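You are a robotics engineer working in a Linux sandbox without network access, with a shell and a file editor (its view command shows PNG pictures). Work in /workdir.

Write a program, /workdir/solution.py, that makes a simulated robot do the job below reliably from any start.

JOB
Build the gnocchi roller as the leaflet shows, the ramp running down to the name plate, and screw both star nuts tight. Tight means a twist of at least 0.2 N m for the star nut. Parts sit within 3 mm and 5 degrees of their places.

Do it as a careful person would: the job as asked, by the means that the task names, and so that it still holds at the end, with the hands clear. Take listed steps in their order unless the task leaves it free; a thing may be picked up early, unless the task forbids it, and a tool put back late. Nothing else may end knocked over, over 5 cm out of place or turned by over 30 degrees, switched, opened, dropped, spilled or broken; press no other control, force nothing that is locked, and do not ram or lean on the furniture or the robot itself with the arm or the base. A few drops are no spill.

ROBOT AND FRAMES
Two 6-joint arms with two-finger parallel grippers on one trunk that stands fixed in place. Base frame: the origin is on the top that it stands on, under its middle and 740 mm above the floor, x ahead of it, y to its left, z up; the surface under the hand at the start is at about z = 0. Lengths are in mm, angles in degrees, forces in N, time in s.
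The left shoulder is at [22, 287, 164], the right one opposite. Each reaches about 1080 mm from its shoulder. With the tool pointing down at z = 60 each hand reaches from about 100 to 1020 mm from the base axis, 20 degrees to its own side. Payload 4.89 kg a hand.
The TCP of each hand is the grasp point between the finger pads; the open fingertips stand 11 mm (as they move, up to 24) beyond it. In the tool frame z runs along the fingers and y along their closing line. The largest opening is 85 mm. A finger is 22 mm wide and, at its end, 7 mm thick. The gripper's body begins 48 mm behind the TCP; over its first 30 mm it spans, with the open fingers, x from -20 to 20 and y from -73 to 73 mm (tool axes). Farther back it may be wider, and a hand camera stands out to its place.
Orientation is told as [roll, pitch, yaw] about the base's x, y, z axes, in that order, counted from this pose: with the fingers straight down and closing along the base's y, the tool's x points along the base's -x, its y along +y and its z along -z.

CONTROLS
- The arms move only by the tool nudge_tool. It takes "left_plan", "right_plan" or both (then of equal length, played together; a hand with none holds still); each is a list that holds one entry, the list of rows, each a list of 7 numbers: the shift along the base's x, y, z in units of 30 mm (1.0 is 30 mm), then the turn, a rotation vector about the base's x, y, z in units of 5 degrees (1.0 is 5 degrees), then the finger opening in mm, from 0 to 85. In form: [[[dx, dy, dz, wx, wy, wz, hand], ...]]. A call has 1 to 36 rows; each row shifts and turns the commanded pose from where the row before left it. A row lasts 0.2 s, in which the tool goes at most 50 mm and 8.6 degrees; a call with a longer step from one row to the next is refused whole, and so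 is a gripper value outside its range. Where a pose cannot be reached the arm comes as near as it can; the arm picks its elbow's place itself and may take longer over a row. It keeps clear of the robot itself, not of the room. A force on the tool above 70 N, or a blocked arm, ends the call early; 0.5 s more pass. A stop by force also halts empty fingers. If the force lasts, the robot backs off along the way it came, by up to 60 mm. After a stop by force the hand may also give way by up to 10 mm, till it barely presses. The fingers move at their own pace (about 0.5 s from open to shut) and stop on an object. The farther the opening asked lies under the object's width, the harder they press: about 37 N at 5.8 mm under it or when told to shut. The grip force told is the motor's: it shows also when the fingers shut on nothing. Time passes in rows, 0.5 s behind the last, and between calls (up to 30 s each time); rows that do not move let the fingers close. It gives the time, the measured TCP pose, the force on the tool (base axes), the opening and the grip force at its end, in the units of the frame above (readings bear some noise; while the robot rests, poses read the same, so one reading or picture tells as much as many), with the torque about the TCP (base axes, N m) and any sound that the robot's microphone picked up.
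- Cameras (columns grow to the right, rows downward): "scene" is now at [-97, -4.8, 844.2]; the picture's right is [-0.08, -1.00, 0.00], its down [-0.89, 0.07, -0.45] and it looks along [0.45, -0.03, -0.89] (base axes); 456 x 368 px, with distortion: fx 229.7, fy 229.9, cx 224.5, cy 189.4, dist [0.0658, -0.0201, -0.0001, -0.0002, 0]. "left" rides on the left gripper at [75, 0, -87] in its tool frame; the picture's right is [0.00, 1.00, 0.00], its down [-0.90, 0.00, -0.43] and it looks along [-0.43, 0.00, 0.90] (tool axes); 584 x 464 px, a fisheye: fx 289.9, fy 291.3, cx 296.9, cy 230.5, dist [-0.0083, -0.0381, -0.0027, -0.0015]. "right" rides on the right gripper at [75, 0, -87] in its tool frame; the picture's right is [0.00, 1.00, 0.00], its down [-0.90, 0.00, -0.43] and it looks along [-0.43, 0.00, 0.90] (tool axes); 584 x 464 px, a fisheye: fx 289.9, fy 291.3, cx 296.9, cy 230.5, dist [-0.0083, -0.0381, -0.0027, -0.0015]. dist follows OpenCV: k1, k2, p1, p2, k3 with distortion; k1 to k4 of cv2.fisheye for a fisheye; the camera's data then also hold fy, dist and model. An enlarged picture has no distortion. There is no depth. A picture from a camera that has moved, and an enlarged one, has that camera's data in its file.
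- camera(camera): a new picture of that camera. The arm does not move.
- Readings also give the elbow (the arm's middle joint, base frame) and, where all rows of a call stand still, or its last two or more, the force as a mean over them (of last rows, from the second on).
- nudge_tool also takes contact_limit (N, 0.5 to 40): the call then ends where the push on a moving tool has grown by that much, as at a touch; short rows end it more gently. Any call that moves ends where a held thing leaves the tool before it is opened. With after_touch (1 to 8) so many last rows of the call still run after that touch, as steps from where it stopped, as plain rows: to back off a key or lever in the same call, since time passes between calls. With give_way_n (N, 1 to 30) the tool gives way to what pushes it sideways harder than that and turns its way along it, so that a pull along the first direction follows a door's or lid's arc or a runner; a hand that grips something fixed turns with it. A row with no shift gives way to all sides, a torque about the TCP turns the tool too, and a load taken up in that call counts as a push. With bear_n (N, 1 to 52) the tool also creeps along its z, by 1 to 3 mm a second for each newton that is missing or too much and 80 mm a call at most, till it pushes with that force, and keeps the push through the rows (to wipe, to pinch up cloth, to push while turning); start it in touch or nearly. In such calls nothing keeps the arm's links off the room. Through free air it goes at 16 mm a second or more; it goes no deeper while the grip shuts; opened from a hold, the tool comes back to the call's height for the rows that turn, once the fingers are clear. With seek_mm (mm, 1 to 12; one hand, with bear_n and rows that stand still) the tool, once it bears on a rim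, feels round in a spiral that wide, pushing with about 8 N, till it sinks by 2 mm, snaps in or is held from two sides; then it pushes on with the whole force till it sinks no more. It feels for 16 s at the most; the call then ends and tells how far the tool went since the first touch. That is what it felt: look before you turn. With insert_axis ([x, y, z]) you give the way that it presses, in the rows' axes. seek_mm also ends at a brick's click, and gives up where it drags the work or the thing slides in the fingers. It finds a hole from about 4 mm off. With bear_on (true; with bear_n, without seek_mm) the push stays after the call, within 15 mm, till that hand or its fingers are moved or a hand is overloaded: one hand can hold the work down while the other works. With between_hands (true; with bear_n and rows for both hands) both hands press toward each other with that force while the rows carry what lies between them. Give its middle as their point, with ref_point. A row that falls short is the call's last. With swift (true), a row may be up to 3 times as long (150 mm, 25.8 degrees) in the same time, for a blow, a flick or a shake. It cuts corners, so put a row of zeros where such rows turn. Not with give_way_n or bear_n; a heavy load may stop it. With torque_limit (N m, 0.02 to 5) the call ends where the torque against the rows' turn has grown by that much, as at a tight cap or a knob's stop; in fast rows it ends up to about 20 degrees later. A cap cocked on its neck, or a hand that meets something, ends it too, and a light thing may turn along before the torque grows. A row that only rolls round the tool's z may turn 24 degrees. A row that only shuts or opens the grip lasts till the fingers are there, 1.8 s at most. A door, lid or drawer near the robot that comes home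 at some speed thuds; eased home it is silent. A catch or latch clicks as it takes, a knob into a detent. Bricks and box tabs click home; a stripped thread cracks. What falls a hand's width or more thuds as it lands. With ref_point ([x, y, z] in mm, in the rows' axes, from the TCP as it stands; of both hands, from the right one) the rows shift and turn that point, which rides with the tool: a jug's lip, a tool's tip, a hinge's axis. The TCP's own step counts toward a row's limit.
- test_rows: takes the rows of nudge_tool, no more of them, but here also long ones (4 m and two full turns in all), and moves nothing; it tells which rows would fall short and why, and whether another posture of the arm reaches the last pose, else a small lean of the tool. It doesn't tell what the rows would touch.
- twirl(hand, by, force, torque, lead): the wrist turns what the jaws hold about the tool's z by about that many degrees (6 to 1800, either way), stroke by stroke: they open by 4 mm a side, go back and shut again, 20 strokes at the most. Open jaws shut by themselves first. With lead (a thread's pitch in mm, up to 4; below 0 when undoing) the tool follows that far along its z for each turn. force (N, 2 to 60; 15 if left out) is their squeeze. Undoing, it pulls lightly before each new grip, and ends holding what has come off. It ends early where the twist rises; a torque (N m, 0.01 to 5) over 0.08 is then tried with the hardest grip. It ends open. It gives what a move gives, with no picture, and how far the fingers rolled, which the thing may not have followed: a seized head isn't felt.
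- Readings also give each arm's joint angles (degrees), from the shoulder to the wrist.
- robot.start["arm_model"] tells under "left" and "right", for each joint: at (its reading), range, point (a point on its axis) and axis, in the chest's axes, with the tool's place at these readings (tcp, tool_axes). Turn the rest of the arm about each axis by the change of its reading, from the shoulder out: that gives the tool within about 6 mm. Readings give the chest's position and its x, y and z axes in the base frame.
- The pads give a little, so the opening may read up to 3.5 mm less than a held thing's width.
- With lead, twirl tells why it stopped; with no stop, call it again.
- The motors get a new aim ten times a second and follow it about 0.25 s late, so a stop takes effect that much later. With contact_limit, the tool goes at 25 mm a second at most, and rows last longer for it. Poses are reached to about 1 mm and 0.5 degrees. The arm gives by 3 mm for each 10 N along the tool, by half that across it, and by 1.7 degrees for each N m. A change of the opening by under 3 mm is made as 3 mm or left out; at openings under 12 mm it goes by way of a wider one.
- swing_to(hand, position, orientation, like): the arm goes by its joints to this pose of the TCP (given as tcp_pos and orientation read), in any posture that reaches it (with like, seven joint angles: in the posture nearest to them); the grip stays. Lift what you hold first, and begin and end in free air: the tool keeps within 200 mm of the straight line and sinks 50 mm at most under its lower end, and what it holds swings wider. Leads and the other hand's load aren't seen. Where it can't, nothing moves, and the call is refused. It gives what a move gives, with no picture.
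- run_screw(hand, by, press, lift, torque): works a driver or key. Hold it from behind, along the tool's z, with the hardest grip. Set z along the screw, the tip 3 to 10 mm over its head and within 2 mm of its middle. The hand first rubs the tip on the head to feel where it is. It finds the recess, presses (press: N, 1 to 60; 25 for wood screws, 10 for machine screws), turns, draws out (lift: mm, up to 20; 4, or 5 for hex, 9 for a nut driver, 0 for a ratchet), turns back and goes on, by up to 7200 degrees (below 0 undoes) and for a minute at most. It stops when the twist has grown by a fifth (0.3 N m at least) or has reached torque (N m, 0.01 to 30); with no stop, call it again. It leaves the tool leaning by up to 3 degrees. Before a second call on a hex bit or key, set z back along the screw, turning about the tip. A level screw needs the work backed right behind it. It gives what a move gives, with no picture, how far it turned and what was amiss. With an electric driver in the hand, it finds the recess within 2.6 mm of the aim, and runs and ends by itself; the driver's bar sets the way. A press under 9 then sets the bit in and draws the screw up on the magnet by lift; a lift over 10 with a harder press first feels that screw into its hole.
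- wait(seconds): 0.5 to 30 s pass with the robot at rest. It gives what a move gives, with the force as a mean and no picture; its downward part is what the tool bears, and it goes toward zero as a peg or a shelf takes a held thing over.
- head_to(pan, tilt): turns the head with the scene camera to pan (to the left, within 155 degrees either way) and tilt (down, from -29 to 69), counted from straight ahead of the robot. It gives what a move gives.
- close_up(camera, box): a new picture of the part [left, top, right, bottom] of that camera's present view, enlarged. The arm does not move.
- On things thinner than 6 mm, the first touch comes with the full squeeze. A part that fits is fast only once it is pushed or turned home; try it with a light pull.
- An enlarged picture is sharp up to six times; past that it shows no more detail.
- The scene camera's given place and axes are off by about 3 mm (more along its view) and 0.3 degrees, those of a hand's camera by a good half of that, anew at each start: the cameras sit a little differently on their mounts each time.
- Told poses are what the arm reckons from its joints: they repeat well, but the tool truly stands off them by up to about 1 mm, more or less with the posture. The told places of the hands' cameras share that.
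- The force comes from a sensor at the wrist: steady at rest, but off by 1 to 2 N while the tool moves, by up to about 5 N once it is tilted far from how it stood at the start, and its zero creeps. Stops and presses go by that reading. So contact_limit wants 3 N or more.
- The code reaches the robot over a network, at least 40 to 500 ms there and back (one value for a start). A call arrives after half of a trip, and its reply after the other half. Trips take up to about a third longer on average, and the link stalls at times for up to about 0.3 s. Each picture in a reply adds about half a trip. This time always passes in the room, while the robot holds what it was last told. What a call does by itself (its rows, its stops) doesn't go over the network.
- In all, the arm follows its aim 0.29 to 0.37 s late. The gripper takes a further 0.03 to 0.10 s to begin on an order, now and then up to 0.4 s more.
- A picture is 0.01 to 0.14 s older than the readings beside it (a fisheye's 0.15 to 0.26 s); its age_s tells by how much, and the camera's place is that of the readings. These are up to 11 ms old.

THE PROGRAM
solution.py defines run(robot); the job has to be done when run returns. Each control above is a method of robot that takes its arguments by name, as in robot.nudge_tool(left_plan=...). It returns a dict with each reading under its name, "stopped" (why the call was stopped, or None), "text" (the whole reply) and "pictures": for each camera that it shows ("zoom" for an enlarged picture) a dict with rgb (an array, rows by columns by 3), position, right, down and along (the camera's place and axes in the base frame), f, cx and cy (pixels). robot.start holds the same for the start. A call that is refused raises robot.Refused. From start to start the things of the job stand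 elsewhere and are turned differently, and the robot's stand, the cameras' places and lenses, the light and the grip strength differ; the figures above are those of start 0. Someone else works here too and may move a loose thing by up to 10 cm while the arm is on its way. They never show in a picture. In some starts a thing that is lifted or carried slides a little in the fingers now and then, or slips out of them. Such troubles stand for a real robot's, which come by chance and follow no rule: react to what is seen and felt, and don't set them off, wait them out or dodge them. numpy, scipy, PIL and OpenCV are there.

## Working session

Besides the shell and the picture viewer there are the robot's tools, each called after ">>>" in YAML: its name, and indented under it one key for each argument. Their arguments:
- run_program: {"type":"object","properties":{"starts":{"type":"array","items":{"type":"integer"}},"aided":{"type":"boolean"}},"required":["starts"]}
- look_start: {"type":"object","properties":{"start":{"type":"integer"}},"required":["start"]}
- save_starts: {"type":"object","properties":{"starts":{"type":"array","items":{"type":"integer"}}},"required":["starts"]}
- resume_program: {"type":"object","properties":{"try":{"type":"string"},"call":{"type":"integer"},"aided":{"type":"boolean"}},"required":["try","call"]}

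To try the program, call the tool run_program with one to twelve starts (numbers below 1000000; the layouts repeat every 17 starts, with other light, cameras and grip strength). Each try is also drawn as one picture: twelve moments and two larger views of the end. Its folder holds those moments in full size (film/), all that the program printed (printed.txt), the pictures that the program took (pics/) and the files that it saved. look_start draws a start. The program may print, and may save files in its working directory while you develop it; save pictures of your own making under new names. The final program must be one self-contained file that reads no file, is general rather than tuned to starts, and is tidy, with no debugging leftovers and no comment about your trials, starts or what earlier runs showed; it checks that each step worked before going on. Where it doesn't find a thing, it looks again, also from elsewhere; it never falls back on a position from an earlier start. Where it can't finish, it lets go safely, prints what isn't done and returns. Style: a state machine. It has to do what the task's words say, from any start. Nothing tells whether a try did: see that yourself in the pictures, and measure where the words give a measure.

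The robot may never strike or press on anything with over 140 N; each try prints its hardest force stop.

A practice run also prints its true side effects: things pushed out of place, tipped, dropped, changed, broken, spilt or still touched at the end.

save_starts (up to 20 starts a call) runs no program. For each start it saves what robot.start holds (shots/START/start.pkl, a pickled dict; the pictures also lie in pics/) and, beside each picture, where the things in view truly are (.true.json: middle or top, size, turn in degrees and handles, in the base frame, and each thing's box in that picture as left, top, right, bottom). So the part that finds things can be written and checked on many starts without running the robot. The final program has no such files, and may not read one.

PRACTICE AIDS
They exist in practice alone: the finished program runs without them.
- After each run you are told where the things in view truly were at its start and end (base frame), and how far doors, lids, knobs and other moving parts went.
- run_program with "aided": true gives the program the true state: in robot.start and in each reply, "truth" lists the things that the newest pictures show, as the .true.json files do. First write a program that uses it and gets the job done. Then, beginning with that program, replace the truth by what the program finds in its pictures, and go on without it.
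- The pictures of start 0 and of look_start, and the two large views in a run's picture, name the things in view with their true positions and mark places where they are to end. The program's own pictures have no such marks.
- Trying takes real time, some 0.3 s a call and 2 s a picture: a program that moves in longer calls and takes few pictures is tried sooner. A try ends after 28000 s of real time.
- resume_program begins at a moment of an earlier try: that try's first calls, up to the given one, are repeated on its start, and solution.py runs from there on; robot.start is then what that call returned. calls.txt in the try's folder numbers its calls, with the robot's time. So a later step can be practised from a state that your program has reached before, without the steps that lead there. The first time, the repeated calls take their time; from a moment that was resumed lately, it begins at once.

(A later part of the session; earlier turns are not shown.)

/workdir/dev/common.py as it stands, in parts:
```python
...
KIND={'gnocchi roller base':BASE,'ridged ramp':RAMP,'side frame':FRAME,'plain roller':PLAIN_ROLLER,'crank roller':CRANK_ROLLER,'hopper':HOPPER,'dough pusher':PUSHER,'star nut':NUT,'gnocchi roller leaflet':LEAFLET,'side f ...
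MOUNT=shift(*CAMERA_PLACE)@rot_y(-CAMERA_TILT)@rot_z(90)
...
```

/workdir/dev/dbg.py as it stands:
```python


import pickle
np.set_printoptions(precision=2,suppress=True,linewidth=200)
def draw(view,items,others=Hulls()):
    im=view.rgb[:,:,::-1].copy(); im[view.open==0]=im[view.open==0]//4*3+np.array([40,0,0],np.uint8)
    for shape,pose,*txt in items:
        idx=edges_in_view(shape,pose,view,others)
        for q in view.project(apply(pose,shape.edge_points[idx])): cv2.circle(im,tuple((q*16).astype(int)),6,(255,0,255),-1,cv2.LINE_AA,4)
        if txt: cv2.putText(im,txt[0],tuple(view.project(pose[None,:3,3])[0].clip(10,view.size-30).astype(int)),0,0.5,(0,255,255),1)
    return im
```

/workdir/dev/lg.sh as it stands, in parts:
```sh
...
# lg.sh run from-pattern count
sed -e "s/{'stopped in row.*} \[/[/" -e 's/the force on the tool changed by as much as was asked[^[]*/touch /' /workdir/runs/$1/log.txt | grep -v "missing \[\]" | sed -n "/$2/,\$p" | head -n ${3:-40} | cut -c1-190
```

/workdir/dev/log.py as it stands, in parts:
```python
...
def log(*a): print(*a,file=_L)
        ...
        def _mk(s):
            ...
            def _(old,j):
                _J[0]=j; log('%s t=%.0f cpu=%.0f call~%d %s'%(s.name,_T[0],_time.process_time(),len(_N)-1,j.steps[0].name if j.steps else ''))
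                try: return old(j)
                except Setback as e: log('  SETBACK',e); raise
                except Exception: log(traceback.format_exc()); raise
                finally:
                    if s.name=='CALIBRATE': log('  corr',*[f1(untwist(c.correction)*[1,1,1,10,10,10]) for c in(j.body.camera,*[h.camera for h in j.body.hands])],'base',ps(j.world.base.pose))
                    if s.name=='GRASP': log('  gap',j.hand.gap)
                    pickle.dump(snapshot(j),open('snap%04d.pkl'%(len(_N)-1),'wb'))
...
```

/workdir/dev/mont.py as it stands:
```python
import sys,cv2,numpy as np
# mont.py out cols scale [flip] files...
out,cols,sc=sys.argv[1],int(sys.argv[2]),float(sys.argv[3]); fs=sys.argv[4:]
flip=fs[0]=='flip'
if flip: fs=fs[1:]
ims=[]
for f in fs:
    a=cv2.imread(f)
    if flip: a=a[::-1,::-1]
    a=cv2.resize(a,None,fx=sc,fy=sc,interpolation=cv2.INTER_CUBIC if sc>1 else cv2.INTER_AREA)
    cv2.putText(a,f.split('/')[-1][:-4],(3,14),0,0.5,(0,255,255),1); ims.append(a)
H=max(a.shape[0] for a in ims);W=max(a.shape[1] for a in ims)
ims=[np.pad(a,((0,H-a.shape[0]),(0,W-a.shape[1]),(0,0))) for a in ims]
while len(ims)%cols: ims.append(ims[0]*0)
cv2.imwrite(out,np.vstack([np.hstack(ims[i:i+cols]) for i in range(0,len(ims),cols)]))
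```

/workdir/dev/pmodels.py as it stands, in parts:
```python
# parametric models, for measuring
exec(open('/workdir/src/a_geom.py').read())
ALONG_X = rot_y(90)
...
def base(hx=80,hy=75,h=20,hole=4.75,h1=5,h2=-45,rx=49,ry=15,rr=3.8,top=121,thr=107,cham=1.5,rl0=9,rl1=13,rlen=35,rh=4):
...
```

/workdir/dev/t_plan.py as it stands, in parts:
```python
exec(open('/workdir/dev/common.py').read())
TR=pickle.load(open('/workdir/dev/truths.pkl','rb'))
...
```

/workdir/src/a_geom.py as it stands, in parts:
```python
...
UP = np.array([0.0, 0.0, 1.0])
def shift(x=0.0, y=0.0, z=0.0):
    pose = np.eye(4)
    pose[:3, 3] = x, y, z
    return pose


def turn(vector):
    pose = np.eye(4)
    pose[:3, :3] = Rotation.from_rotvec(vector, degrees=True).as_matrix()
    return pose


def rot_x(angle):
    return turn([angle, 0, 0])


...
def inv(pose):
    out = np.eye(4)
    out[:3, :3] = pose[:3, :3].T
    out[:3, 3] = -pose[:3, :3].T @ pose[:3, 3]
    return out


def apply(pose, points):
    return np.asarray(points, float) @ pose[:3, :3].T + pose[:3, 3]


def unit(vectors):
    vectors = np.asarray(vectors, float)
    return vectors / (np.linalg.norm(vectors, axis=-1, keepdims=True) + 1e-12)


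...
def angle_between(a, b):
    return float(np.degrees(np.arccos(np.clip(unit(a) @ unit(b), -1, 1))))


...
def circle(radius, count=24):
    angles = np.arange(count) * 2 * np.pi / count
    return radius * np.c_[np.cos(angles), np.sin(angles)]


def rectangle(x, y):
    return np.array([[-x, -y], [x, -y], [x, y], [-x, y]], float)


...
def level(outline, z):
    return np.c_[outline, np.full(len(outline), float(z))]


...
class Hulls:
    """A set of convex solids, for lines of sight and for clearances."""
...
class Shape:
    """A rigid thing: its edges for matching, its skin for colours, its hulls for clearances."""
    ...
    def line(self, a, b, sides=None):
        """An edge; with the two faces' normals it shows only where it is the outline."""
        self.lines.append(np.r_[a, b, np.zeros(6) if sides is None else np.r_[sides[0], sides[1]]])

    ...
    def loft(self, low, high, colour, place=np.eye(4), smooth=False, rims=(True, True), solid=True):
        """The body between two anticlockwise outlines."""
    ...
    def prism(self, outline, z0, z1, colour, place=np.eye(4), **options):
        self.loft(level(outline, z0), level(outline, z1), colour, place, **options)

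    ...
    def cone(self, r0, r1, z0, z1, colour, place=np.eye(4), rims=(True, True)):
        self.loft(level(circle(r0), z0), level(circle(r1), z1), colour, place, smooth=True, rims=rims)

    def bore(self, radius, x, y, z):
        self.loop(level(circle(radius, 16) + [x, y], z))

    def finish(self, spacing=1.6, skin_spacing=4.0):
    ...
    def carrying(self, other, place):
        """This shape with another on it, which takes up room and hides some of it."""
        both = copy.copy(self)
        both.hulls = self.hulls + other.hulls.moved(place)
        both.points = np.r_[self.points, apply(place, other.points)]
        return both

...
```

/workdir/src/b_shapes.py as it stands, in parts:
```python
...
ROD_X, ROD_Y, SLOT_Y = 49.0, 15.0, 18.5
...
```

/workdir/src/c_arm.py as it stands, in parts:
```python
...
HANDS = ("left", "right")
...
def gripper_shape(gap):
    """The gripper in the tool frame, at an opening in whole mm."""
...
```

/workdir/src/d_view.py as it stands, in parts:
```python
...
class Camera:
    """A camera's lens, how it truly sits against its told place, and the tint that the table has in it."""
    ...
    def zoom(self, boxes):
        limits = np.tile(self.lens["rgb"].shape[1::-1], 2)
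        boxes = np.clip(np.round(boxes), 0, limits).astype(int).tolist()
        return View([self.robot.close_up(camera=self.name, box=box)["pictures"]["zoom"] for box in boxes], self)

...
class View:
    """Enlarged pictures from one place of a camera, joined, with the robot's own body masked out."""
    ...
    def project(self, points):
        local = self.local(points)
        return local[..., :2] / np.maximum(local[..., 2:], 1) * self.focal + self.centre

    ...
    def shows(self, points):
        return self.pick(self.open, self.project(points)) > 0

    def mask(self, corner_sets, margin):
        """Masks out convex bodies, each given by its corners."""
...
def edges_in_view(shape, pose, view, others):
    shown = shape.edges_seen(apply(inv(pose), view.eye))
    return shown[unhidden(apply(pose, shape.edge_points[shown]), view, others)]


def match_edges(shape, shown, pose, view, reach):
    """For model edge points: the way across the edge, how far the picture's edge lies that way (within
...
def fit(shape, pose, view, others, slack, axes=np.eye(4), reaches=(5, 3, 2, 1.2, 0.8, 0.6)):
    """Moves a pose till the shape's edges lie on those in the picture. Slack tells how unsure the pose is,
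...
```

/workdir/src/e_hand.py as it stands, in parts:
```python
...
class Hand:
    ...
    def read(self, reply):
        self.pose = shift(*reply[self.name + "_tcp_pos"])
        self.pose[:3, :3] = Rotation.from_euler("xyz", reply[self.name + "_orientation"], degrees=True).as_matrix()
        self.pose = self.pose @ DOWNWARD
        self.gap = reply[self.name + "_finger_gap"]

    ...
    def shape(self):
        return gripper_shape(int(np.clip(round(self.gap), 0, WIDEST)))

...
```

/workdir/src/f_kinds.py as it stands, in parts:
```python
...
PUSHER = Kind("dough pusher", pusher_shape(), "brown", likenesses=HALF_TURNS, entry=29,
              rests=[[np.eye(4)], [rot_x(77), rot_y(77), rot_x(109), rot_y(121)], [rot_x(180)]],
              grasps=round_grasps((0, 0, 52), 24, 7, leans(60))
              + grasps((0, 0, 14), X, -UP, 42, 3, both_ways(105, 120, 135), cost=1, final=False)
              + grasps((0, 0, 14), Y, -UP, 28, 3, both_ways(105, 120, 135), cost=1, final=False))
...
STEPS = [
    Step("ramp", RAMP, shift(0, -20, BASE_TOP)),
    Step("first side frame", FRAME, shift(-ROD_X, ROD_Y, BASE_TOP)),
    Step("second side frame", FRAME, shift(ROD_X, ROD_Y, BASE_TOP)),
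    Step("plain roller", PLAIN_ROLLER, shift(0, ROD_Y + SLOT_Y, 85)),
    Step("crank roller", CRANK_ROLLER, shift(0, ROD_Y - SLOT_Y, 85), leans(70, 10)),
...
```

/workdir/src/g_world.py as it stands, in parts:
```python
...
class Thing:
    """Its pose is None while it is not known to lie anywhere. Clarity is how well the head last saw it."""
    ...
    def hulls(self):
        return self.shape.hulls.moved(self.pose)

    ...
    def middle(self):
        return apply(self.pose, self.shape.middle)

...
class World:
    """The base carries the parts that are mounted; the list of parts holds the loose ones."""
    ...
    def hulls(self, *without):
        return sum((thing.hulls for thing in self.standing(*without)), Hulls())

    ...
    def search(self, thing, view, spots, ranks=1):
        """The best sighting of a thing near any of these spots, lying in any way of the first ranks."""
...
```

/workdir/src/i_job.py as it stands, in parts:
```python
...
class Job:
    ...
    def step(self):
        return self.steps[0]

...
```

```bash
cd /workdir; R=runs/012_start9; rm -f view/a.png; python3 dev/mont.py view/a.png 3 0.8 $R/d095* $R/d096* $R/d100* $R/d067* $R/d063* $R/d058*; ls $R | grep -v -e '^d[0-9]' -e snap; grep -v unreach $R/log.txt | sed -e "s/{'stopped in row.*} \[/[/" | sed -n '289,$p' | cut -c1-170 | grep -v "missing \[\]" | grep -v -e "^   hold" -e "^   base" | head -70
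```

```text
calls.txt
film
film.png
log.txt
pics
printed.txt
solution.py
CARRY t=1193 cpu=99 call~272 dough pusher
INSERT t=1196 cpu=99 call~273 dough pusher
    ! nudge_tool stopped in row 7 (left hand): the force on the tool changed by as much as was asked; the commanded pose now li [323.1 -19.7 192.6] F [1.6 0.3 -0.4] T [-0
    feel short by [0.5 -0.5 26.4]
  SETBACK the part stopped 23.4 mm above its place
RECOVER t=1207 cpu=99 call~279 dough pusher
  plan STAND left c1.3 w 24 open 42 42 lean 19>19 from [315.1 -8.5 181.4] tilt0 yaw-45 to [542.6 -78.0 16.0] tilt0 yaw-30
CARRY t=1211 cpu=99 call~280 dough pusher
SET_DOWN t=1214 cpu=99 call~281 dough pusher
    ! nudge_tool stopped in row 4 (left hand): the force on the tool changed by as much as was asked; the commanded pose now li [553.4 -85.4 81.3] F [0.8 -0.1 0.5] T [-0.
    feel short by [0.8 0.7 12.3]
  SETBACK something is in the way under the part
RECOVER t=1230 cpu=100 call~287 dough pusher
  plan STAND left c1.3 w 24 open 42 42 lean 19>19 from [542.2 -76.3 182.4] tilt0 yaw-30 to [542.6 -78.0 16.0] tilt0 yaw-30
CARRY t=1238 cpu=100 call~288 dough pusher
SET_DOWN t=1240 cpu=100 call~289 dough pusher
    ! nudge_tool stopped in row 3 (left hand): the force on the tool changed by as much as was asked; the commanded pose now li [553.2 -86.8 80.6] F [1.9 0.1 0.2] T [-0.0
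    feel short by [0.1 -0.1 11.8]
  SETBACK something is in the way under the part
RECOVER t=1256 cpu=100 call~295 dough pusher
  plan STAND left c1.3 w 24 open 42 42 lean 19>19 from [543.4 -78.9 182.3] tilt0 yaw-30 to [542.6 -78.0 16.0] tilt0 yaw-30
CARRY t=1265 cpu=101 call~297 dough pusher
SET_DOWN t=1268 cpu=101 call~298 dough pusher
    ! nudge_tool stopped in row 3 (left hand): the force on the tool changed by as much as was asked; the commanded pose now li [553.2 -86.5 80.5] F [1.2 0.0 1.0] T [-0.0
    feel short by [0.4 -0.1 11.6]
  SETBACK something is in the way under the part
RECOVER t=1285 cpu=101 call~305 dough pusher
  plan STAND left c1.3 w 24 open 42 42 lean 19>19 from [543.4 -78.8 181.9] tilt0 yaw-30 to [542.6 -78.0 16.0] tilt0 yaw-30
CARRY t=1294 cpu=101 call~307 dough pusher
SET_DOWN t=1297 cpu=101 call~308 dough pusher
    ! nudge_tool stopped in row 4 (left hand): the held thing left the tool; the commanded pose is now the measured one {'heard': 'thud', 'stopped in row 4 (left hand)': 
    feel short by [0.7 -0.5 136.2]
  SETBACK stopped in row 4 (left hand): the held thing left the tool; the commanded pose is now the measured one
RECOVER t=1300 cpu=101 call~310 dough pusher
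SURVEY t=1305 cpu=101 call~312 dough pusher
   note dough pusher [519.2 -292.6 57.9] tilt123 yaw-25 m0.60 moved 288
CHOOSE t=1310 cpu=123 call~313 dough pusher
INSPECT t=1310 cpu=123 call~313 dough pusher
   see d122 dough pusher d [7.8 8.7 -11.2 -64.7 52.7 -35.8] m0.72 e0.68 c0.80 s0.99
CHOOSE t=1341 cpu=125 call~314 dough pusher
CHOOSE t=1349 cpu=125 call~315 dough pusher
INSPECT t=1349 cpu=126 call~315 dough pusher
  SETBACK there is no way to handle the dough pusher
GIVE_UP t=1349 cpu=126 call~315 dough pusher
```

View /workdir/view/a.png

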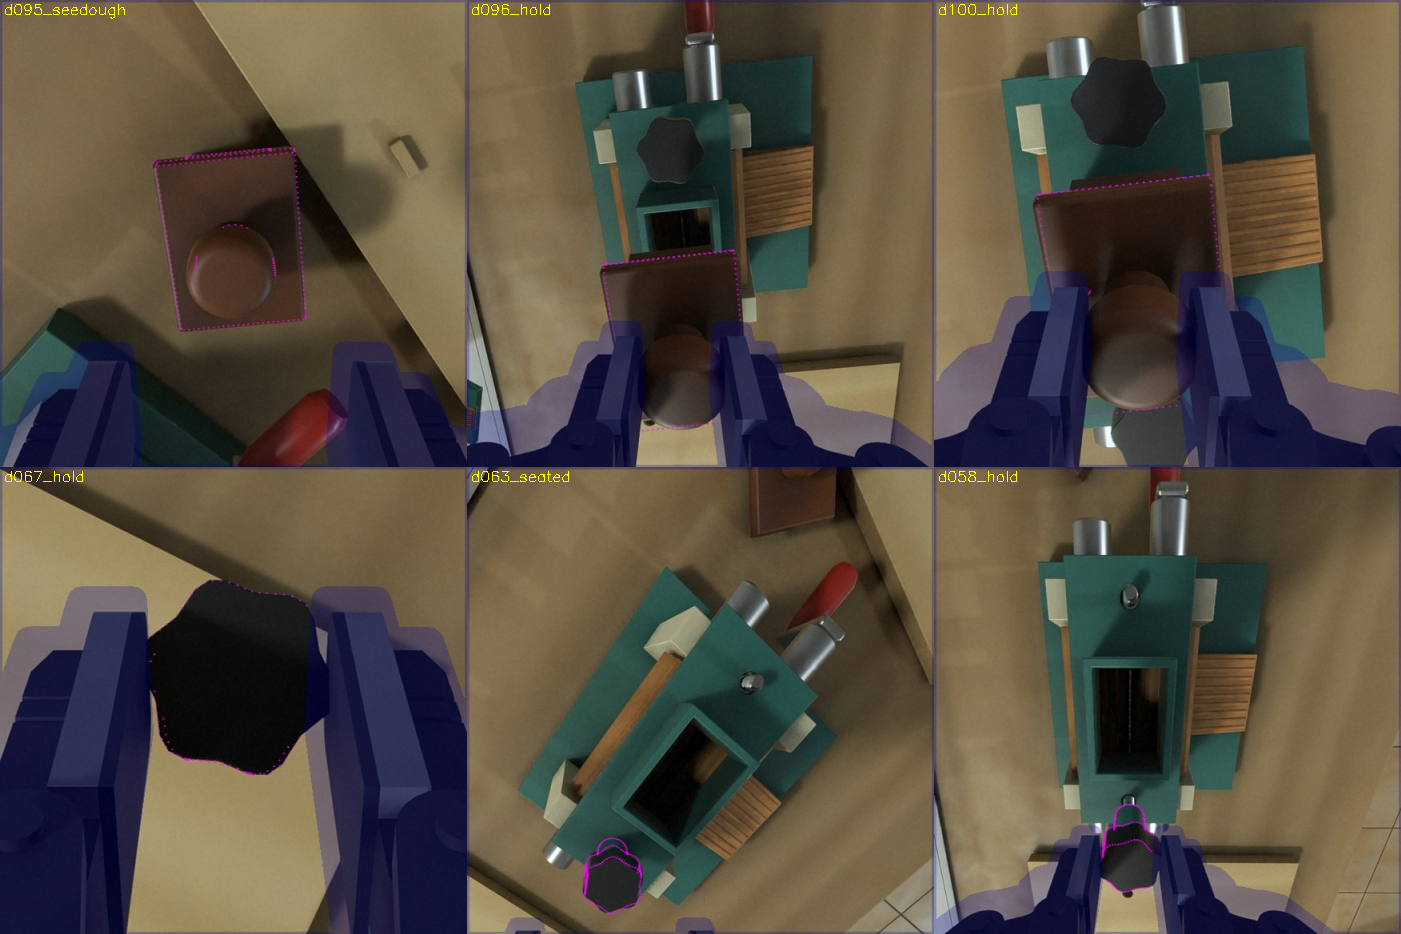

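```bash
cd /workdir; R=runs/012_start9; rm -f view/a.png; ls $R/film | tail -4; python3 dev/mont.py view/a.png 2 1.1 $R/d122* $R/d072* runs/012_start7/$(cd runs/012_start7; ls d*seedough* | head -1) runs/012_start7/$(cd runs/012_start7; ls d*seedough* | head -2 | tail -1)
```

```text
08_849s.png
09_1031s.png
10_1205s.png
11_1349s.png
```

View /workdir/view/a.png

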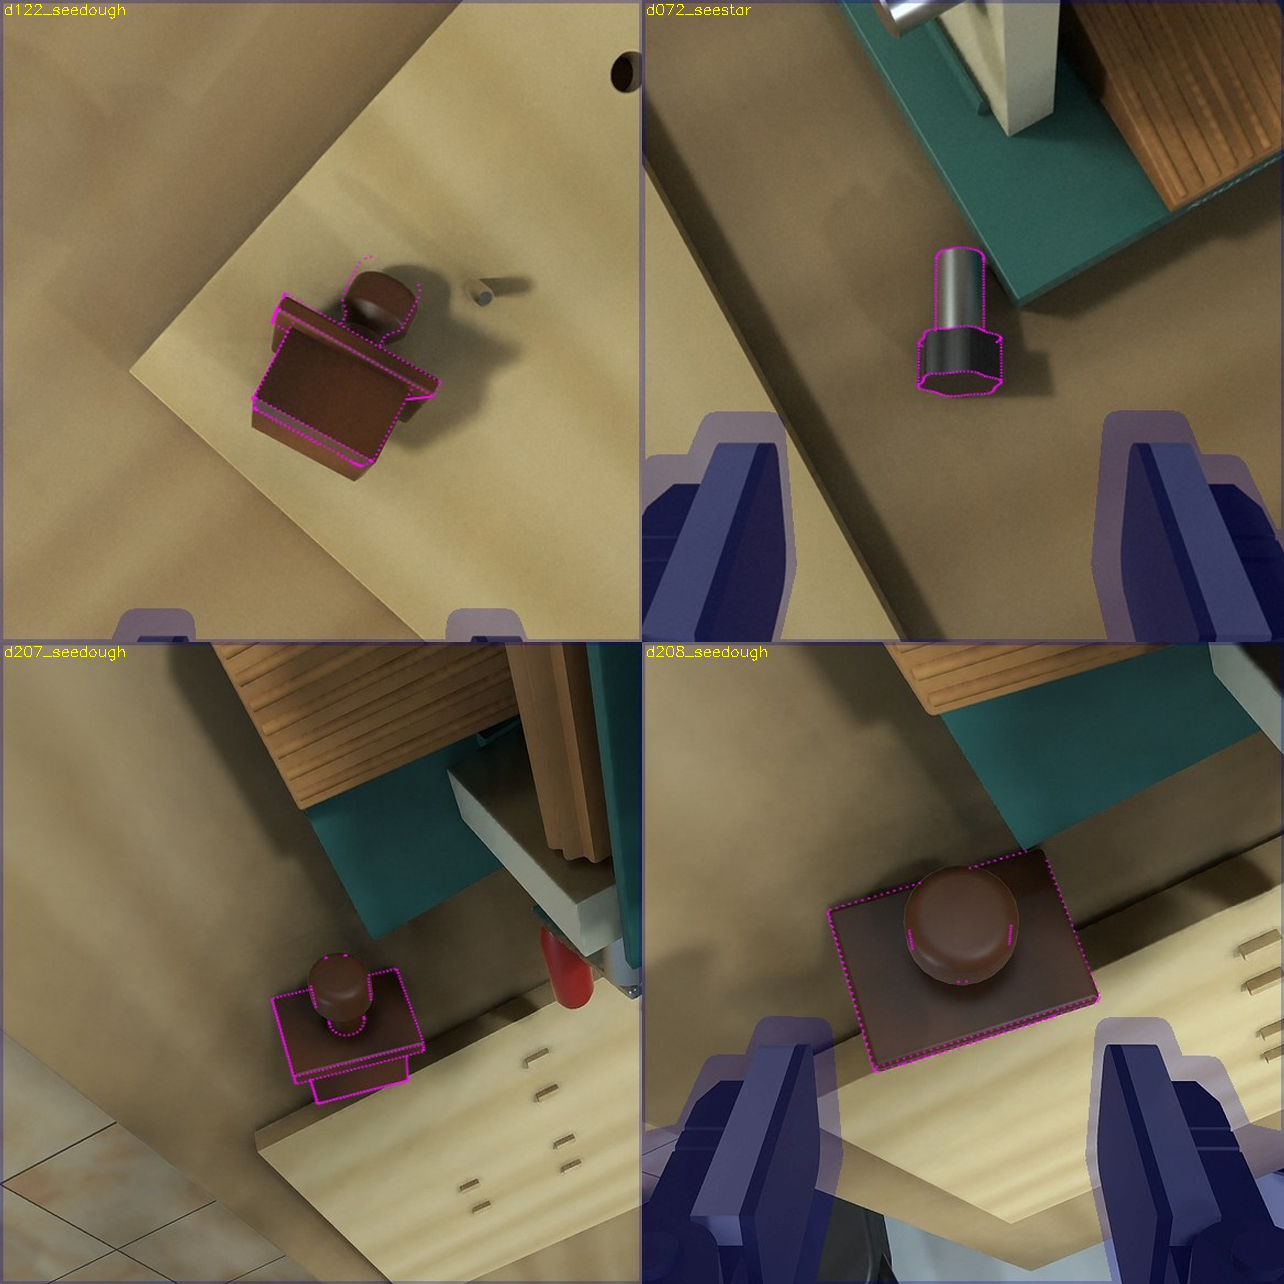

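```bash
cd /workdir; R=runs/012_start9; sed -n '1,6p;60,75p' $R/calls.txt | cut -c1-150; cat $R/pics/$(ls $R/pics | grep json | tail -1); cat dev/dimfit.py | head -60; cat $R/printed.txt
```

```text
1 2.6 s nudge_tool
2 5.5 s nudge_tool
3 8.0 s nudge_tool
4 10.1 s nudge_tool
5 11.5 s head_to
6 11.8 s camera
60 130.6 s nudge_tool
61 132.1 s nudge_tool
62 133.6 s nudge_tool
63 136.3 s nudge_tool
64 138.1 s nudge_tool
65 142.0 s nudge_tool
66 142.3 s close_up
67 148.6 s nudge_tool
68 148.9 s close_up
69 149.2 s close_up
70 149.6 s close_up
71 150.0 s close_up
72 150.3 s close_up
73 150.7 s close_up
74 151.1 s close_up
75 151.5 s close_up
{"position": [443.5, -278.0, 311.9], "right": [-0.0019, 1.0, -0.001], "down": [0.9032, 0.0022, 0.4293], "along": [0.4293, -0.0002, -0.9032], "f": 762.4, "cx": 294.8, "cy": 505.6, "age_s": 0.182}import sys,pickle,inspect
exec(open('/workdir/dev/pmodels.py').read())
from scipy.ndimage import map_coordinates
class V:
    def __init__(s,f,hand):
        p=pickle.load(open(f,'rb'))[0]; s.hand=hand; s.name=f.split('/')[-1][:-4]
        s.T=np.eye(4); s.T[:3,:3]=Rotation.from_matrix(np.c_[p['right'],p['down'],p['along']]).as_matrix(); s.T[:3,3]=p['position']
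        s.f,s.c=p['f'],np.array([p['cx'],p['cy']]); s.rgb=p['rgb']
        s.im=cv2.GaussianBlur(np.sqrt(p['rgb'].astype(np.float32)+4),(0,0),0.9)
    def proj(s,X,corr):
        q=apply(inv(s.T@twist(corr)),X); return q[:,:2]/q[:,2:]*s.f+s.c
def search(v,uv,n,rng):
    st=np.arange(-rng-1,rng+1.01,0.5); P=(uv[:,None]+st[None,:,None]*n[:,None]).astype(np.float32)
    t=np.c_[-n[:,1],n[:,0]].astype(np.float32)[:,None]
    prof=sum(cv2.remap(v.im,P+k*t,None,cv2.INTER_LINEAR,borderMode=cv2.BORDER_REPLICATE) for k in(-1.5,0,1.5))/3
    g=np.linalg.norm(prof[:,2:]-prof[:,:-2],axis=2); st=st[1:-1]
    pk=(g[:,1:-1]>=g[:,:-2])&(g[:,1:-1]>g[:,2:]); sc=np.where(pk,np.minimum(g[:,1:-1],0.5)*np.exp(-0.5*(st[1:-1]/(0.7*rng))**2),0)
    i=sc.argmax(1)+1; r=np.arange(len(uv)); a,b,c=g[r,i-1],g[r,i],g[r,i+1]
    off=st[i]+0.25*(a-c)/np.minimum(a-2*b+c,-1e-6)
    return off,np.where(sc.max(1)>0,np.clip((b-0.05)/0.2,0,1),0)
def run(objs,views,ranges=(10,7,5,4,3,2,2),draw=None,corr0=None):
    # objs: dict(name, fn, pose, free pose mask, free params, views)
    corr=corr0 or {'left':np.zeros(6),'right':np.zeros(6)}
    for o in objs:
        o.setdefault('par',{k:float(p.default) for k,p in inspect.signature(o['fn']).parameters.items()}); o['par0']=dict(o['par'])
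    def pts(o,par,li,sh):
        L=np.array(o['fn'](**par).lines)[li]; return L[:,:3]+sh[:,None]*(L[:,3:6]-L[:,:3])
    for rng in ranges:
        nv=12+sum(6+len(o['free']) for o in objs); H=np.zeros((nv,nv)); g=np.zeros(nv); k0=12
        for o in objs:
            s=o['fn'](**o['par']).finish(1.0); base_=s.edge_points
            dP=[(pts(o,{**o['par'],k:o['par'][k]+0.01},s.edge_line,s.edge_share)-base_)/0.01 for k in o['free']]
            o['res']=[]
            for vn in o['views']:
                v=views[vn]; c=corr[v.hand]; idx=s.edges_seen(apply(inv(o['pose']),v.T[:3,3]))
                f=lambda X,pose=o['pose'],c=c:v.proj(apply(pose,X),c)
                X=base_[idx]; uv=f(X); tt=f(X+s.edge_ways[idx]*0.1)-uv
                ok=(uv>8).all(1)&(uv<576).all(1); idx,X,uv,tt=idx[ok],X[ok],uv[ok],tt[ok]
                n=unit(np.c_[-tt[:,1],tt[:,0]]); off,w=search(v,uv,n,rng)
                J=np.zeros((len(X),nv)); hc=0 if v.hand=='left' else 6
                for j in range(6):
                    e=np.zeros(6); e[j]=0.01
                    J[:,hc+j]=((f(X,c=c+e)-uv)*n).sum(1)/0.01
                    J[:,k0+j]=((f(X,pose=shift(*e[:3])@about(o['pose'][:3,3],turn(e[3:]))@o['pose'])-uv)*n).sum(1)/0.01
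                for j,d in enumerate(dP): J[:,k0+6+j]=((f(X+d[idx]*0.01)-uv)*n).sum(1)/0.01
                w=w/(1+(off/(0.35*rng))**2)*0.1
                H+=J.T@(J*w[:,None]); g+=J.T@(w*off); o['res'].append((v,uv,n,off,w))
            pr=np.r_[np.where(np.array(o['mask'])>0,1e-2,1e6),np.full(len(o['free']),0.3 if rng<8 else 1e4)]
            H[k0:k0+len(pr),k0:k0+len(pr)]+=np.diag(pr); k0+=len(pr)
        pc=np.tile(1/np.array([2,2,2,.2,.2,.2])**2,2); H[:12,:12]+=np.diag(pc); g[:12]-=pc*np.r_[corr['left'],corr['right']]
        d=np.linalg.solve(H,g); corr={'left':corr['left']+d[:6],'right':corr['right']+d[6:12]}; k0=12
        for o in objs:
            e=d[k0:k0+6]; o['pose']=shift(*e[:3])@about(o['pose'][:3,3],turn(e[3:]))@o['pose']
            for j,k in enumerate(o['free']): o['par'][k]+=d[k0+6+j]
            k0+=6+len(o['free'])
    print({k:v.round(2) for k,v in corr.items()})
    for o in objs:
        print(o['fn'].__name__,o['pose'][:3,3].round(2),Rotation.from_matrix(o['pose'][:3,:3]).as_euler('xyz',degrees=True).round(2),{k:round(float(o['par'][k]),2) for k in o['free']},[round(float(np.sqrt((w*off**2).sum()/w.sum())),2) for v,uv,n,off,w in o['res']])
    if draw:
        ims={}
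The ramp is in place.
The first side frame is in place.
The second side frame is in place.
The plain roller is in place.
The crank roller is in place.
The hopper is in place.
The first star nut is in place.
Setback in SET_DOWN: something is in the way under the part
Setback in SET_DOWN: stopped in row 18 (left hand): the held thing left the tool; the commanded pose is now the measured one
The second star nut does not sit right.
The second star nut is in place.
Setback in INSERT: the part stopped 21.3 mm above its place
Setback in INSERT: the part stopped 21.9 mm above its place
Setback in INSERT: the part stopped 23.2 mm above its place
Setback in INSERT: the part stopped 23.4 mm above its place
Setback in SET_DOWN: something is in the way under the part
Setback in SET_DOWN: something is in the way under the part
Setback in SET_DOWN: something is in the way under the part
Setback in SET_DOWN: stopped in row 4 (left hand): the held thing left the tool; the commanded pose is now the measured one
Setback in INSPECT: there is no way to handle the dough pusher
Not done: dough pusher
```

```bash
cd /workdir; cat > dev/replay.py <<'EOF'
exec(open('/workdir/dev/common.py').read())
import re
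KN={k.name:k for k in KIND.values()}
def fakecam(corr,tint):
    c=Camera.__new__(Camera); c.correction=corr; c.table_tint=tint; return c
def mkworld(things,nsteps):
    w=World(); th=[w.base,w.leaflet,*w.boards]
    for t,(n,p,c) in zip(th,things): t.pose,t.clarity=p,c
    w.parts=[]
    for n,p,c in things[4:]:
        t=Thing(KN[n],p); t.clarity=c; w.parts.append(t)
    for s in STEPS[:len(STEPS)-nsteps]: w.base.shape=w.base.shape.carrying(s.kind.shape,s.place)
    return w
class Rec: pass
def old_run(name):
    d='/workdir/runs/'+name; pics=[]
    for f in sorted(glob.glob(d+'/pics/*zoom.json'),key=lambda f:int(os.path.basename(f).split('_')[0])):
        j=json.load(open(f))
        if j['position'][2]<800: pics.append((f,j))
    out=[]; hand='left'; op=85; call=0; state=''; k=0
    snaps=sorted(int(f[-8:-4]) for f in glob.glob(d+'/snap*.pkl'))
    for l in open(d+'/log.txt'):
        m=re.match(r'([A-Z_]+) t=.*call~(\d+) (.*)',l)
        if m: state,call,step=m[1],int(m[2]),m[3]
        m=re.match(r'  plan \w+ (\w+) .* open (\d+)',l)
        if m: hand,op=m[1],int(m[2])
        m=re.match(r'   (see|hold|seated) d(\d+)',l)
        if m:
            r=Rec(); r.kind,r.n,r.state,r.step,r.line=m[1],int(m[2]),state,step,l.strip(); r.file,r.meta=pics[k]; k+=1
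            r.hand=hand if state!='CALIBRATE' else ('left' if k<3 else 'right'); r.gap=float(l.split('gap')[1]) if r.kind=='hold' else op
            r.snap=d+'/snap%04d.pkl'%max(s for s in snaps if s<=call); r.next=d+'/snap%04d.pkl'%min([s for s in snaps if s>call] or [snaps[-1]]); out.append(r)
    assert k==len(pics),(k,len(pics))
    return out
def load(r,after=False):
    s=pickle.load(open(r.next if after else r.snap,'rb')); p=dict(r.meta); p['rgb']=cv2.imread(r.file[:-4]+'png')[:,:,::-1].copy()
    v=View([p],fakecam(*s['cams'][1+HANDS.index(r.hand)])); T=v.told@inv(MOUNT)
    v.mask([apply(T,x.corners) for x in gripper_shape(int(round(r.gap))).in_view.solids],1.5)
    return v,mkworld(s['things'],s['steps']),T,s
def show(ims,cols=3,name='a'):
    ims=[cv2.resize(i,(520,520)) for i in ims]; ims+=[ims[0]*0]*(-len(ims)%cols)
    cv2.imwrite('/workdir/view/%s.png'%name,np.vstack([np.hstack(ims[i:i+cols]) for i in range(0,len(ims),cols)]))
def f1(v): return '['+' '.join('%.1f'%x for x in np.ravel(v))+']'
EOF
cat > /tmp/t1.py <<'EOF'
exec(open('/workdir/dev/replay.py').read())
for run in('012_start7','012_start9','012_start3'):
    R=old_run(run); print(run,len(R))
R=old_run('012_start9'); r=[r for r in R if r.n==122][0]; v,w,T,s=load(r,True)
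c=v.project(w.parts[0].middle[None])[0].astype(int)
im=cv2.resize(v.rgb[c[1]-115:c[1]+115,c[0]-115:c[0]+115,::-1],None,fx=3,fy=3,interpolation=cv2.INTER_CUBIC)
R=old_run('012_start7'); r=[r for r in R if r.n==207][0]; v,w,T,s=load(r,True)
c=v.project(w.parts[0].middle[None])[0].astype(int)
im2=cv2.resize(v.rgb[c[1]-115:c[1]+115,c[0]-115:c[0]+115,::-1],None,fx=3,fy=3,interpolation=cv2.INTER_CUBIC)
cv2.imwrite('view/a.png',(255*(np.hstack([im,im2])/255.)**0.7).astype(np.uint8))
print([ (r.n,r.line[:90]) for r in R if r.step.startswith('dough')])
EOF
export OMP_NUM_THREADS=1 OPENBLAS_NUM_THREADS=1; rm -f view/a.png; python3 /tmp/t1.py
```

```text
012_start7 184
012_start9 86
012_start3 42
[(207, 'see d207 dough pusher d [1.5 -4.2 -0.7 -0.4 0.7 -0.4] m0.85 e0.83 c0.89 s1.00'), (208, 'see d208 dough pusher d [0.1 1.0 -0.5 0.4 0.3 0.3] m0.85 e0.89 c0.75 s0.98'), (209, 'hold d209 [-2.3 -0.3 2.2 0.1 -0.4 0.0] m0.88 e0.98 c0.89 s0.32 gap 23.2'), (211, 'hold d211 [0.1 -0.3 0.4 0.1 0.1 -0.0] m0.87 e0.95 c0.91 s0.32 gap 23.2'), (213, 'hold d213 [-0.1 0.1 -0.2 0.0 0.1 0.0] m0.87 e0.96 c0.90 s0.32 gap 23.2'), (215, 'seated d215 True off [1.3 -1.0 0.9] m0.91 s0.91 base [-0.5 -0.6 -0.0 0.0 0.0 0.3]')]
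```

View /workdir/view/a.png

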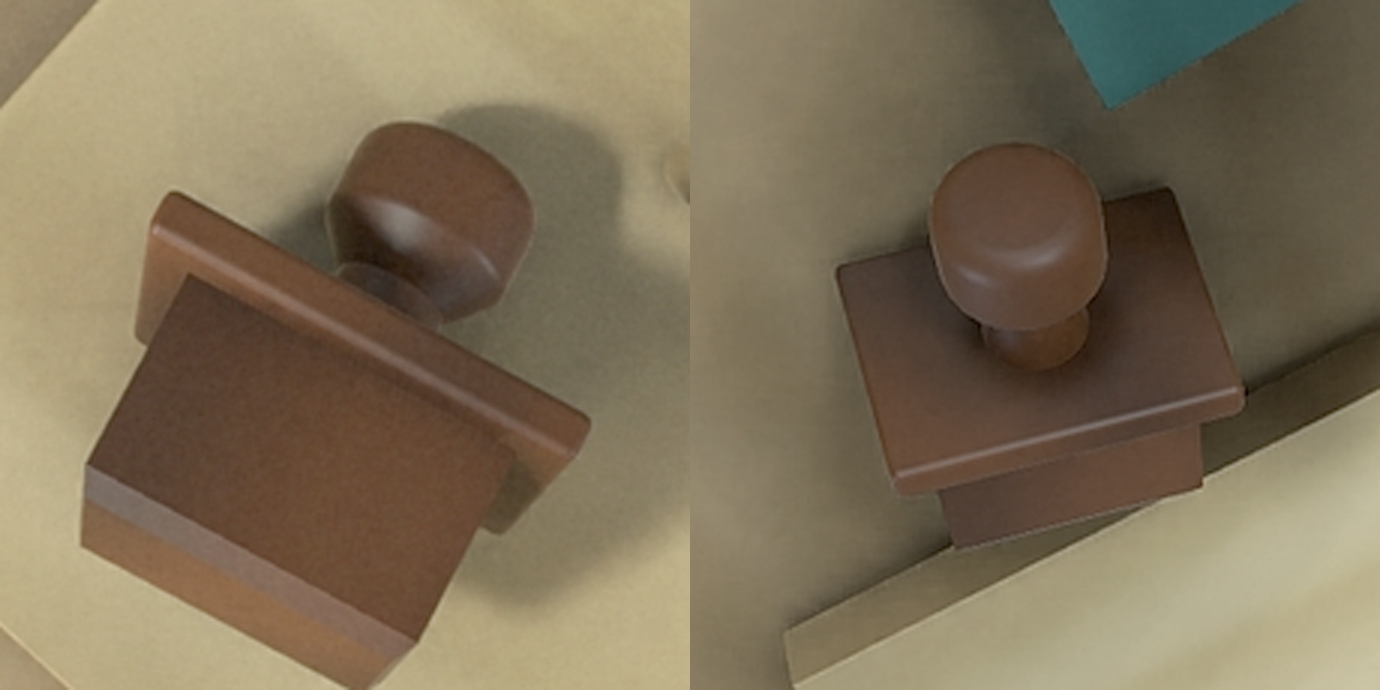

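```bash
cd /workdir; python3 - <<'EOF'
import re
p='src/a_geom.py'; s=open(p).read()
s=s.replace('''    def bore(self, radius, x, y, z):''','''    def lathe(self, profile, colour):
        """A round, convex body from its (radius, z) pairs; only its outline shows."""
        for (r0, z0), (r1, z1) in zip(profile, profile[1:]):
            self.cone(r0, r1, z0, z1, colour, rims=(False, False))
        slopes = [(0, -1)] + [(z1 - z0, r0 - r1) for (r0, z0), (r1, z1) in zip(profile, profile[1:])] + [(0, 1)]
        for (radius, z), below, above in zip(profile, slopes, slopes[1:]):
            ring = level(circle(radius), z)
            for a, b in zip(ring, np.roll(ring, -1, 0)):
                outward = unit((a + b) * [1, 1, 0])
                self.line(a, b, [unit(out * outward + up * UP) for out, up in (below, above)])

    def bore(self, radius, x, y, z):''')
open(p,'w').write(s)
EOF
cat > /tmp/t2.py <<'EOF'
exec(open('/workdir/dev/replay.py').read())
def mk(P):
    s=Shape(); bx,by,cx,cy,cz,fx,fy,f0,f1_,rn,zn,r1,z1,r2,z2,r3,z3=P
    s.loft(level(rectangle(cx,cy),0),level(rectangle(bx,by),cz),'brown')
    s.prism(rectangle(bx,by),cz,f0,'brown',rims=(False,False))
    s.prism(rectangle(fx,fy),f0,f1_,'brown')
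    s.cone(rn,rn,f1_,zn,'brown',rims=(True,False))
    s.lathe([(rn,zn),(r1,z1),(r2,z2),(r3,z3)],'brown')
    return s.finish(skin_spacing=3.0)
P=np.array([21,14,19,12,3,27,20,29,33.8,7.2,41,12,46,11.3,57,8.5,60.0])
data=[]
for run,ns in(('012_start7',(207,208,209,215)),('012_start9',(94,95,96,122))):
    for r in old_run(run):
        if r.n in ns:
            v,w,T,s=load(r,r.kind=='see' or r.kind=='seated' and False)
            pose=w.parts[0].pose if r.kind!='hold' else T@s['hold']
            if r.n==122:
                k=PUSHER; k.shape=w.parts[0].shape=mk(P); k.rests=[[rot_x(109)]]; pose=w.search(w.parts[0],v,[apply(pose,k.key)]).pose
            data.append([r,v,pose,w.hulls(w.parts[0]) if r.kind!='hold' else Hulls()])
def refit(sh,reaches):
    for d in data:
        sl=[2,2,2,3,3,3] if d[0].kind!='hold' else [1.5,1.5,1.5,.5,.5,.5]
        S=fit(sh,d[2],d[1],d[3],sl,reaches=reaches); d[2]=S.pose; d.append(S.merit)
    print([round(d[-1],2) for d in data])
refit(mk(P),(3,2,1.2,.8))
def pts(P,sh):
    s=mk(P); L=np.array(s.lines)[sh.edge_line]; return L[:,:3]+sh.edge_share[:,None]*(L[:,3:6]-L[:,:3])
P0=P.copy()
for reach in(2,1.5,1.2,1,.8,.8):
    sh=mk(P); dP=[(pts(P+0.01*e,sh)-sh.edge_points)/0.01 for e in np.eye(len(P))]
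    n=len(P); N=n+6*len(data); H=np.zeros((N,N)); g=np.zeros(N)
    for k,d in enumerate(data):
        r,v,pose,o=d[:4]; idx=edges_in_view(sh,pose,v,o); X,ac,off,cl,ln,px=match_edges(sh,idx,pose,v,reach)
        w=cl*ln/4/((.3*reach)**2+px**2)/(1+(off/(.3*reach+.3*px))**2)**1.5; J=np.zeros((len(idx),N))
        for j in range(n): J[:,j]=((dP[j][idx]@pose[:3,:3].T)*ac).sum(1)
        J[:,n+6*k:n+6*k+6]=np.c_[ac,np.radians(np.cross(X-pose[:3,3],ac))]; H+=J.T@(J*w[:,None]); g+=J.T@(w*off)
    pr=np.r_[np.full(n,1.0),np.full(N-n,.3)]; pr[[0,1,5,6,7]]=30; H+=np.diag(pr); g[:n]-=pr[:n]*(P-P0)
    x=np.linalg.solve(H,g); P=P+x[:n]
    for k,d in enumerate(data):
        e=x[n+6*k:n+6*k+6]; c=d[2][:3,3]; d[2]=shift(*c+e[:3])@turn(e[3:])@shift(*-c)@d[2]
print(P.round(1)); sh=mk(P); refit(sh,(.8,.6))
ims=[]
for r,v,pose,o,*_ in data:
    im=draw(v,[(sh,pose)],o); c=v.project(apply(pose,sh.middle)[None])[0].astype(int); h=int(45*v.focal/np.linalg.norm(v.eye-pose[:3,3]))
    ims.append(cv2.getRectSubPix(im,(2*h,2*h),tuple(map(float,c)))); print(r.n,pose[:3,3],angle_between(pose[:3,2],UP))
cv2.imwrite('view/a.png',np.vstack([np.hstack([cv2.resize(i,(380,380)) for i in ims[k:k+4]]) for k in(0,4)]))
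EOF
export OMP_NUM_THREADS=1 OPENBLAS_NUM_THREADS=1; rm -f view/a.png; python3 /tmp/t2.py
```

```text
Traceback (most recent call last):
  File "/tmp/t2.py", line 16, in <module>
    pose=w.parts[0].pose if r.kind!='hold' else T@s['hold']
         ~~~~~~~^^^
IndexError: list index out of range
```

View /workdir/view/a.png

```text
The path /workdir/view/a.png does not exist. Please provide a valid path.
```

```bash
cd /workdir; sed -i 's/(207,208,209,215)/(207,208,209,211)/' /tmp/t2.py; sed -i "s/pose=w.parts\[0\].pose if r.kind!='hold' else T@s\['hold'\]/pose=w.parts[0].pose if r.kind!='hold' else T@s['hold']/" /tmp/t2.py; export OMP_NUM_THREADS=1 OPENBLAS_NUM_THREADS=1; rm -f view/a.png; python3 /tmp/t2.py
```

```text
[np.float64(0.83), np.float64(0.86), np.float64(0.85), np.float64(0.85), np.float64(0.82), np.float64(0.86), np.float64(0.71), np.float64(0.72)]
[21.1 13.9 19.7 12.   3.3 27.  19.8 29.  33.8  7.6 40.6 12.2 47.  11.7 57.1  9.2 60.5]
[np.float64(0.87), np.float64(0.88), np.float64(0.93), np.float64(0.92), np.float64(0.85), np.float64(0.88), np.float64(0.77), np.float64(0.74)]
207 [538.85 166.86  12.72] 76.71736482172786
208 [539.33 167.5   13.41] 78.19419548284914
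209 [417.22  31.85 179.81] 1.8826452708986936
211 [417.3   32.87 150.86] 1.8470811121629296
94 [184.37  72.65  -4.26] 2.789235235161807
95 [183.38  72.48  -2.42] 2.839036663948854
96 [313.16 -10.27 184.41] 1.4816987831423605
122 [ 526.31 -283.6    49.98] 105.93916181835851
```

View /workdir/view/a.png

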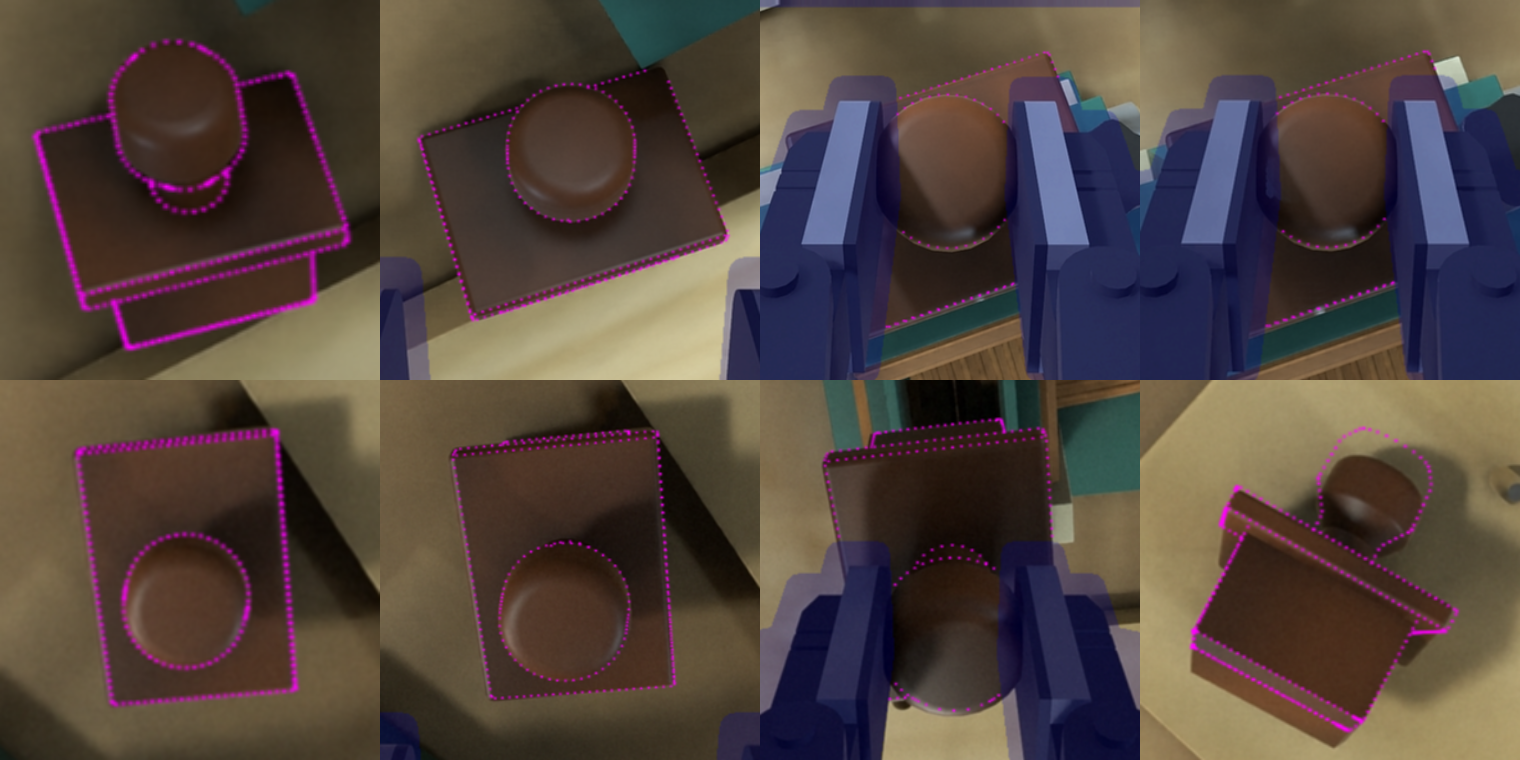

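```bash
cd /workdir; cat > /tmp/t3.py <<'EOF'
exec(open('/workdir/dev/replay.py').read())
ims=[]
for run,ns in(('012_start9',(58,60,62,63,83,86,87,96)),('012_start7',(66,68,70,73))):
    for r in old_run(run):
        if r.n in ns:
            v,w,T,s=load(r,True); side=-1 if r.step.startswith('first') else 1
            p=apply(w.base.pose,[side*ROD_X,ROD_Y,145]) if r.n!=58 else T[:3,3]+[0,0,-20]
            c=v.project(p[None])[0]; h=int(27*v.focal/np.linalg.norm(v.eye-p))
            im=cv2.resize(cv2.getRectSubPix(v.rgb[:,:,::-1].copy(),(2*h,2*h),tuple(map(float,c))),(300,300),interpolation=cv2.INTER_CUBIC)
            im=(255*(im/255.)**0.6).astype(np.uint8); cv2.putText(im,str(r.n),(5,20),0,.7,(0,255,255),2); ims.append(im)
cv2.imwrite('view/a.png',np.vstack([np.hstack(ims[k:k+4]) for k in(0,4,8)]))
EOF
export OMP_NUM_THREADS=1 OPENBLAS_NUM_THREADS=1; rm -f view/a.png; python3 /tmp/t3.py
```

```text
(no output)
```

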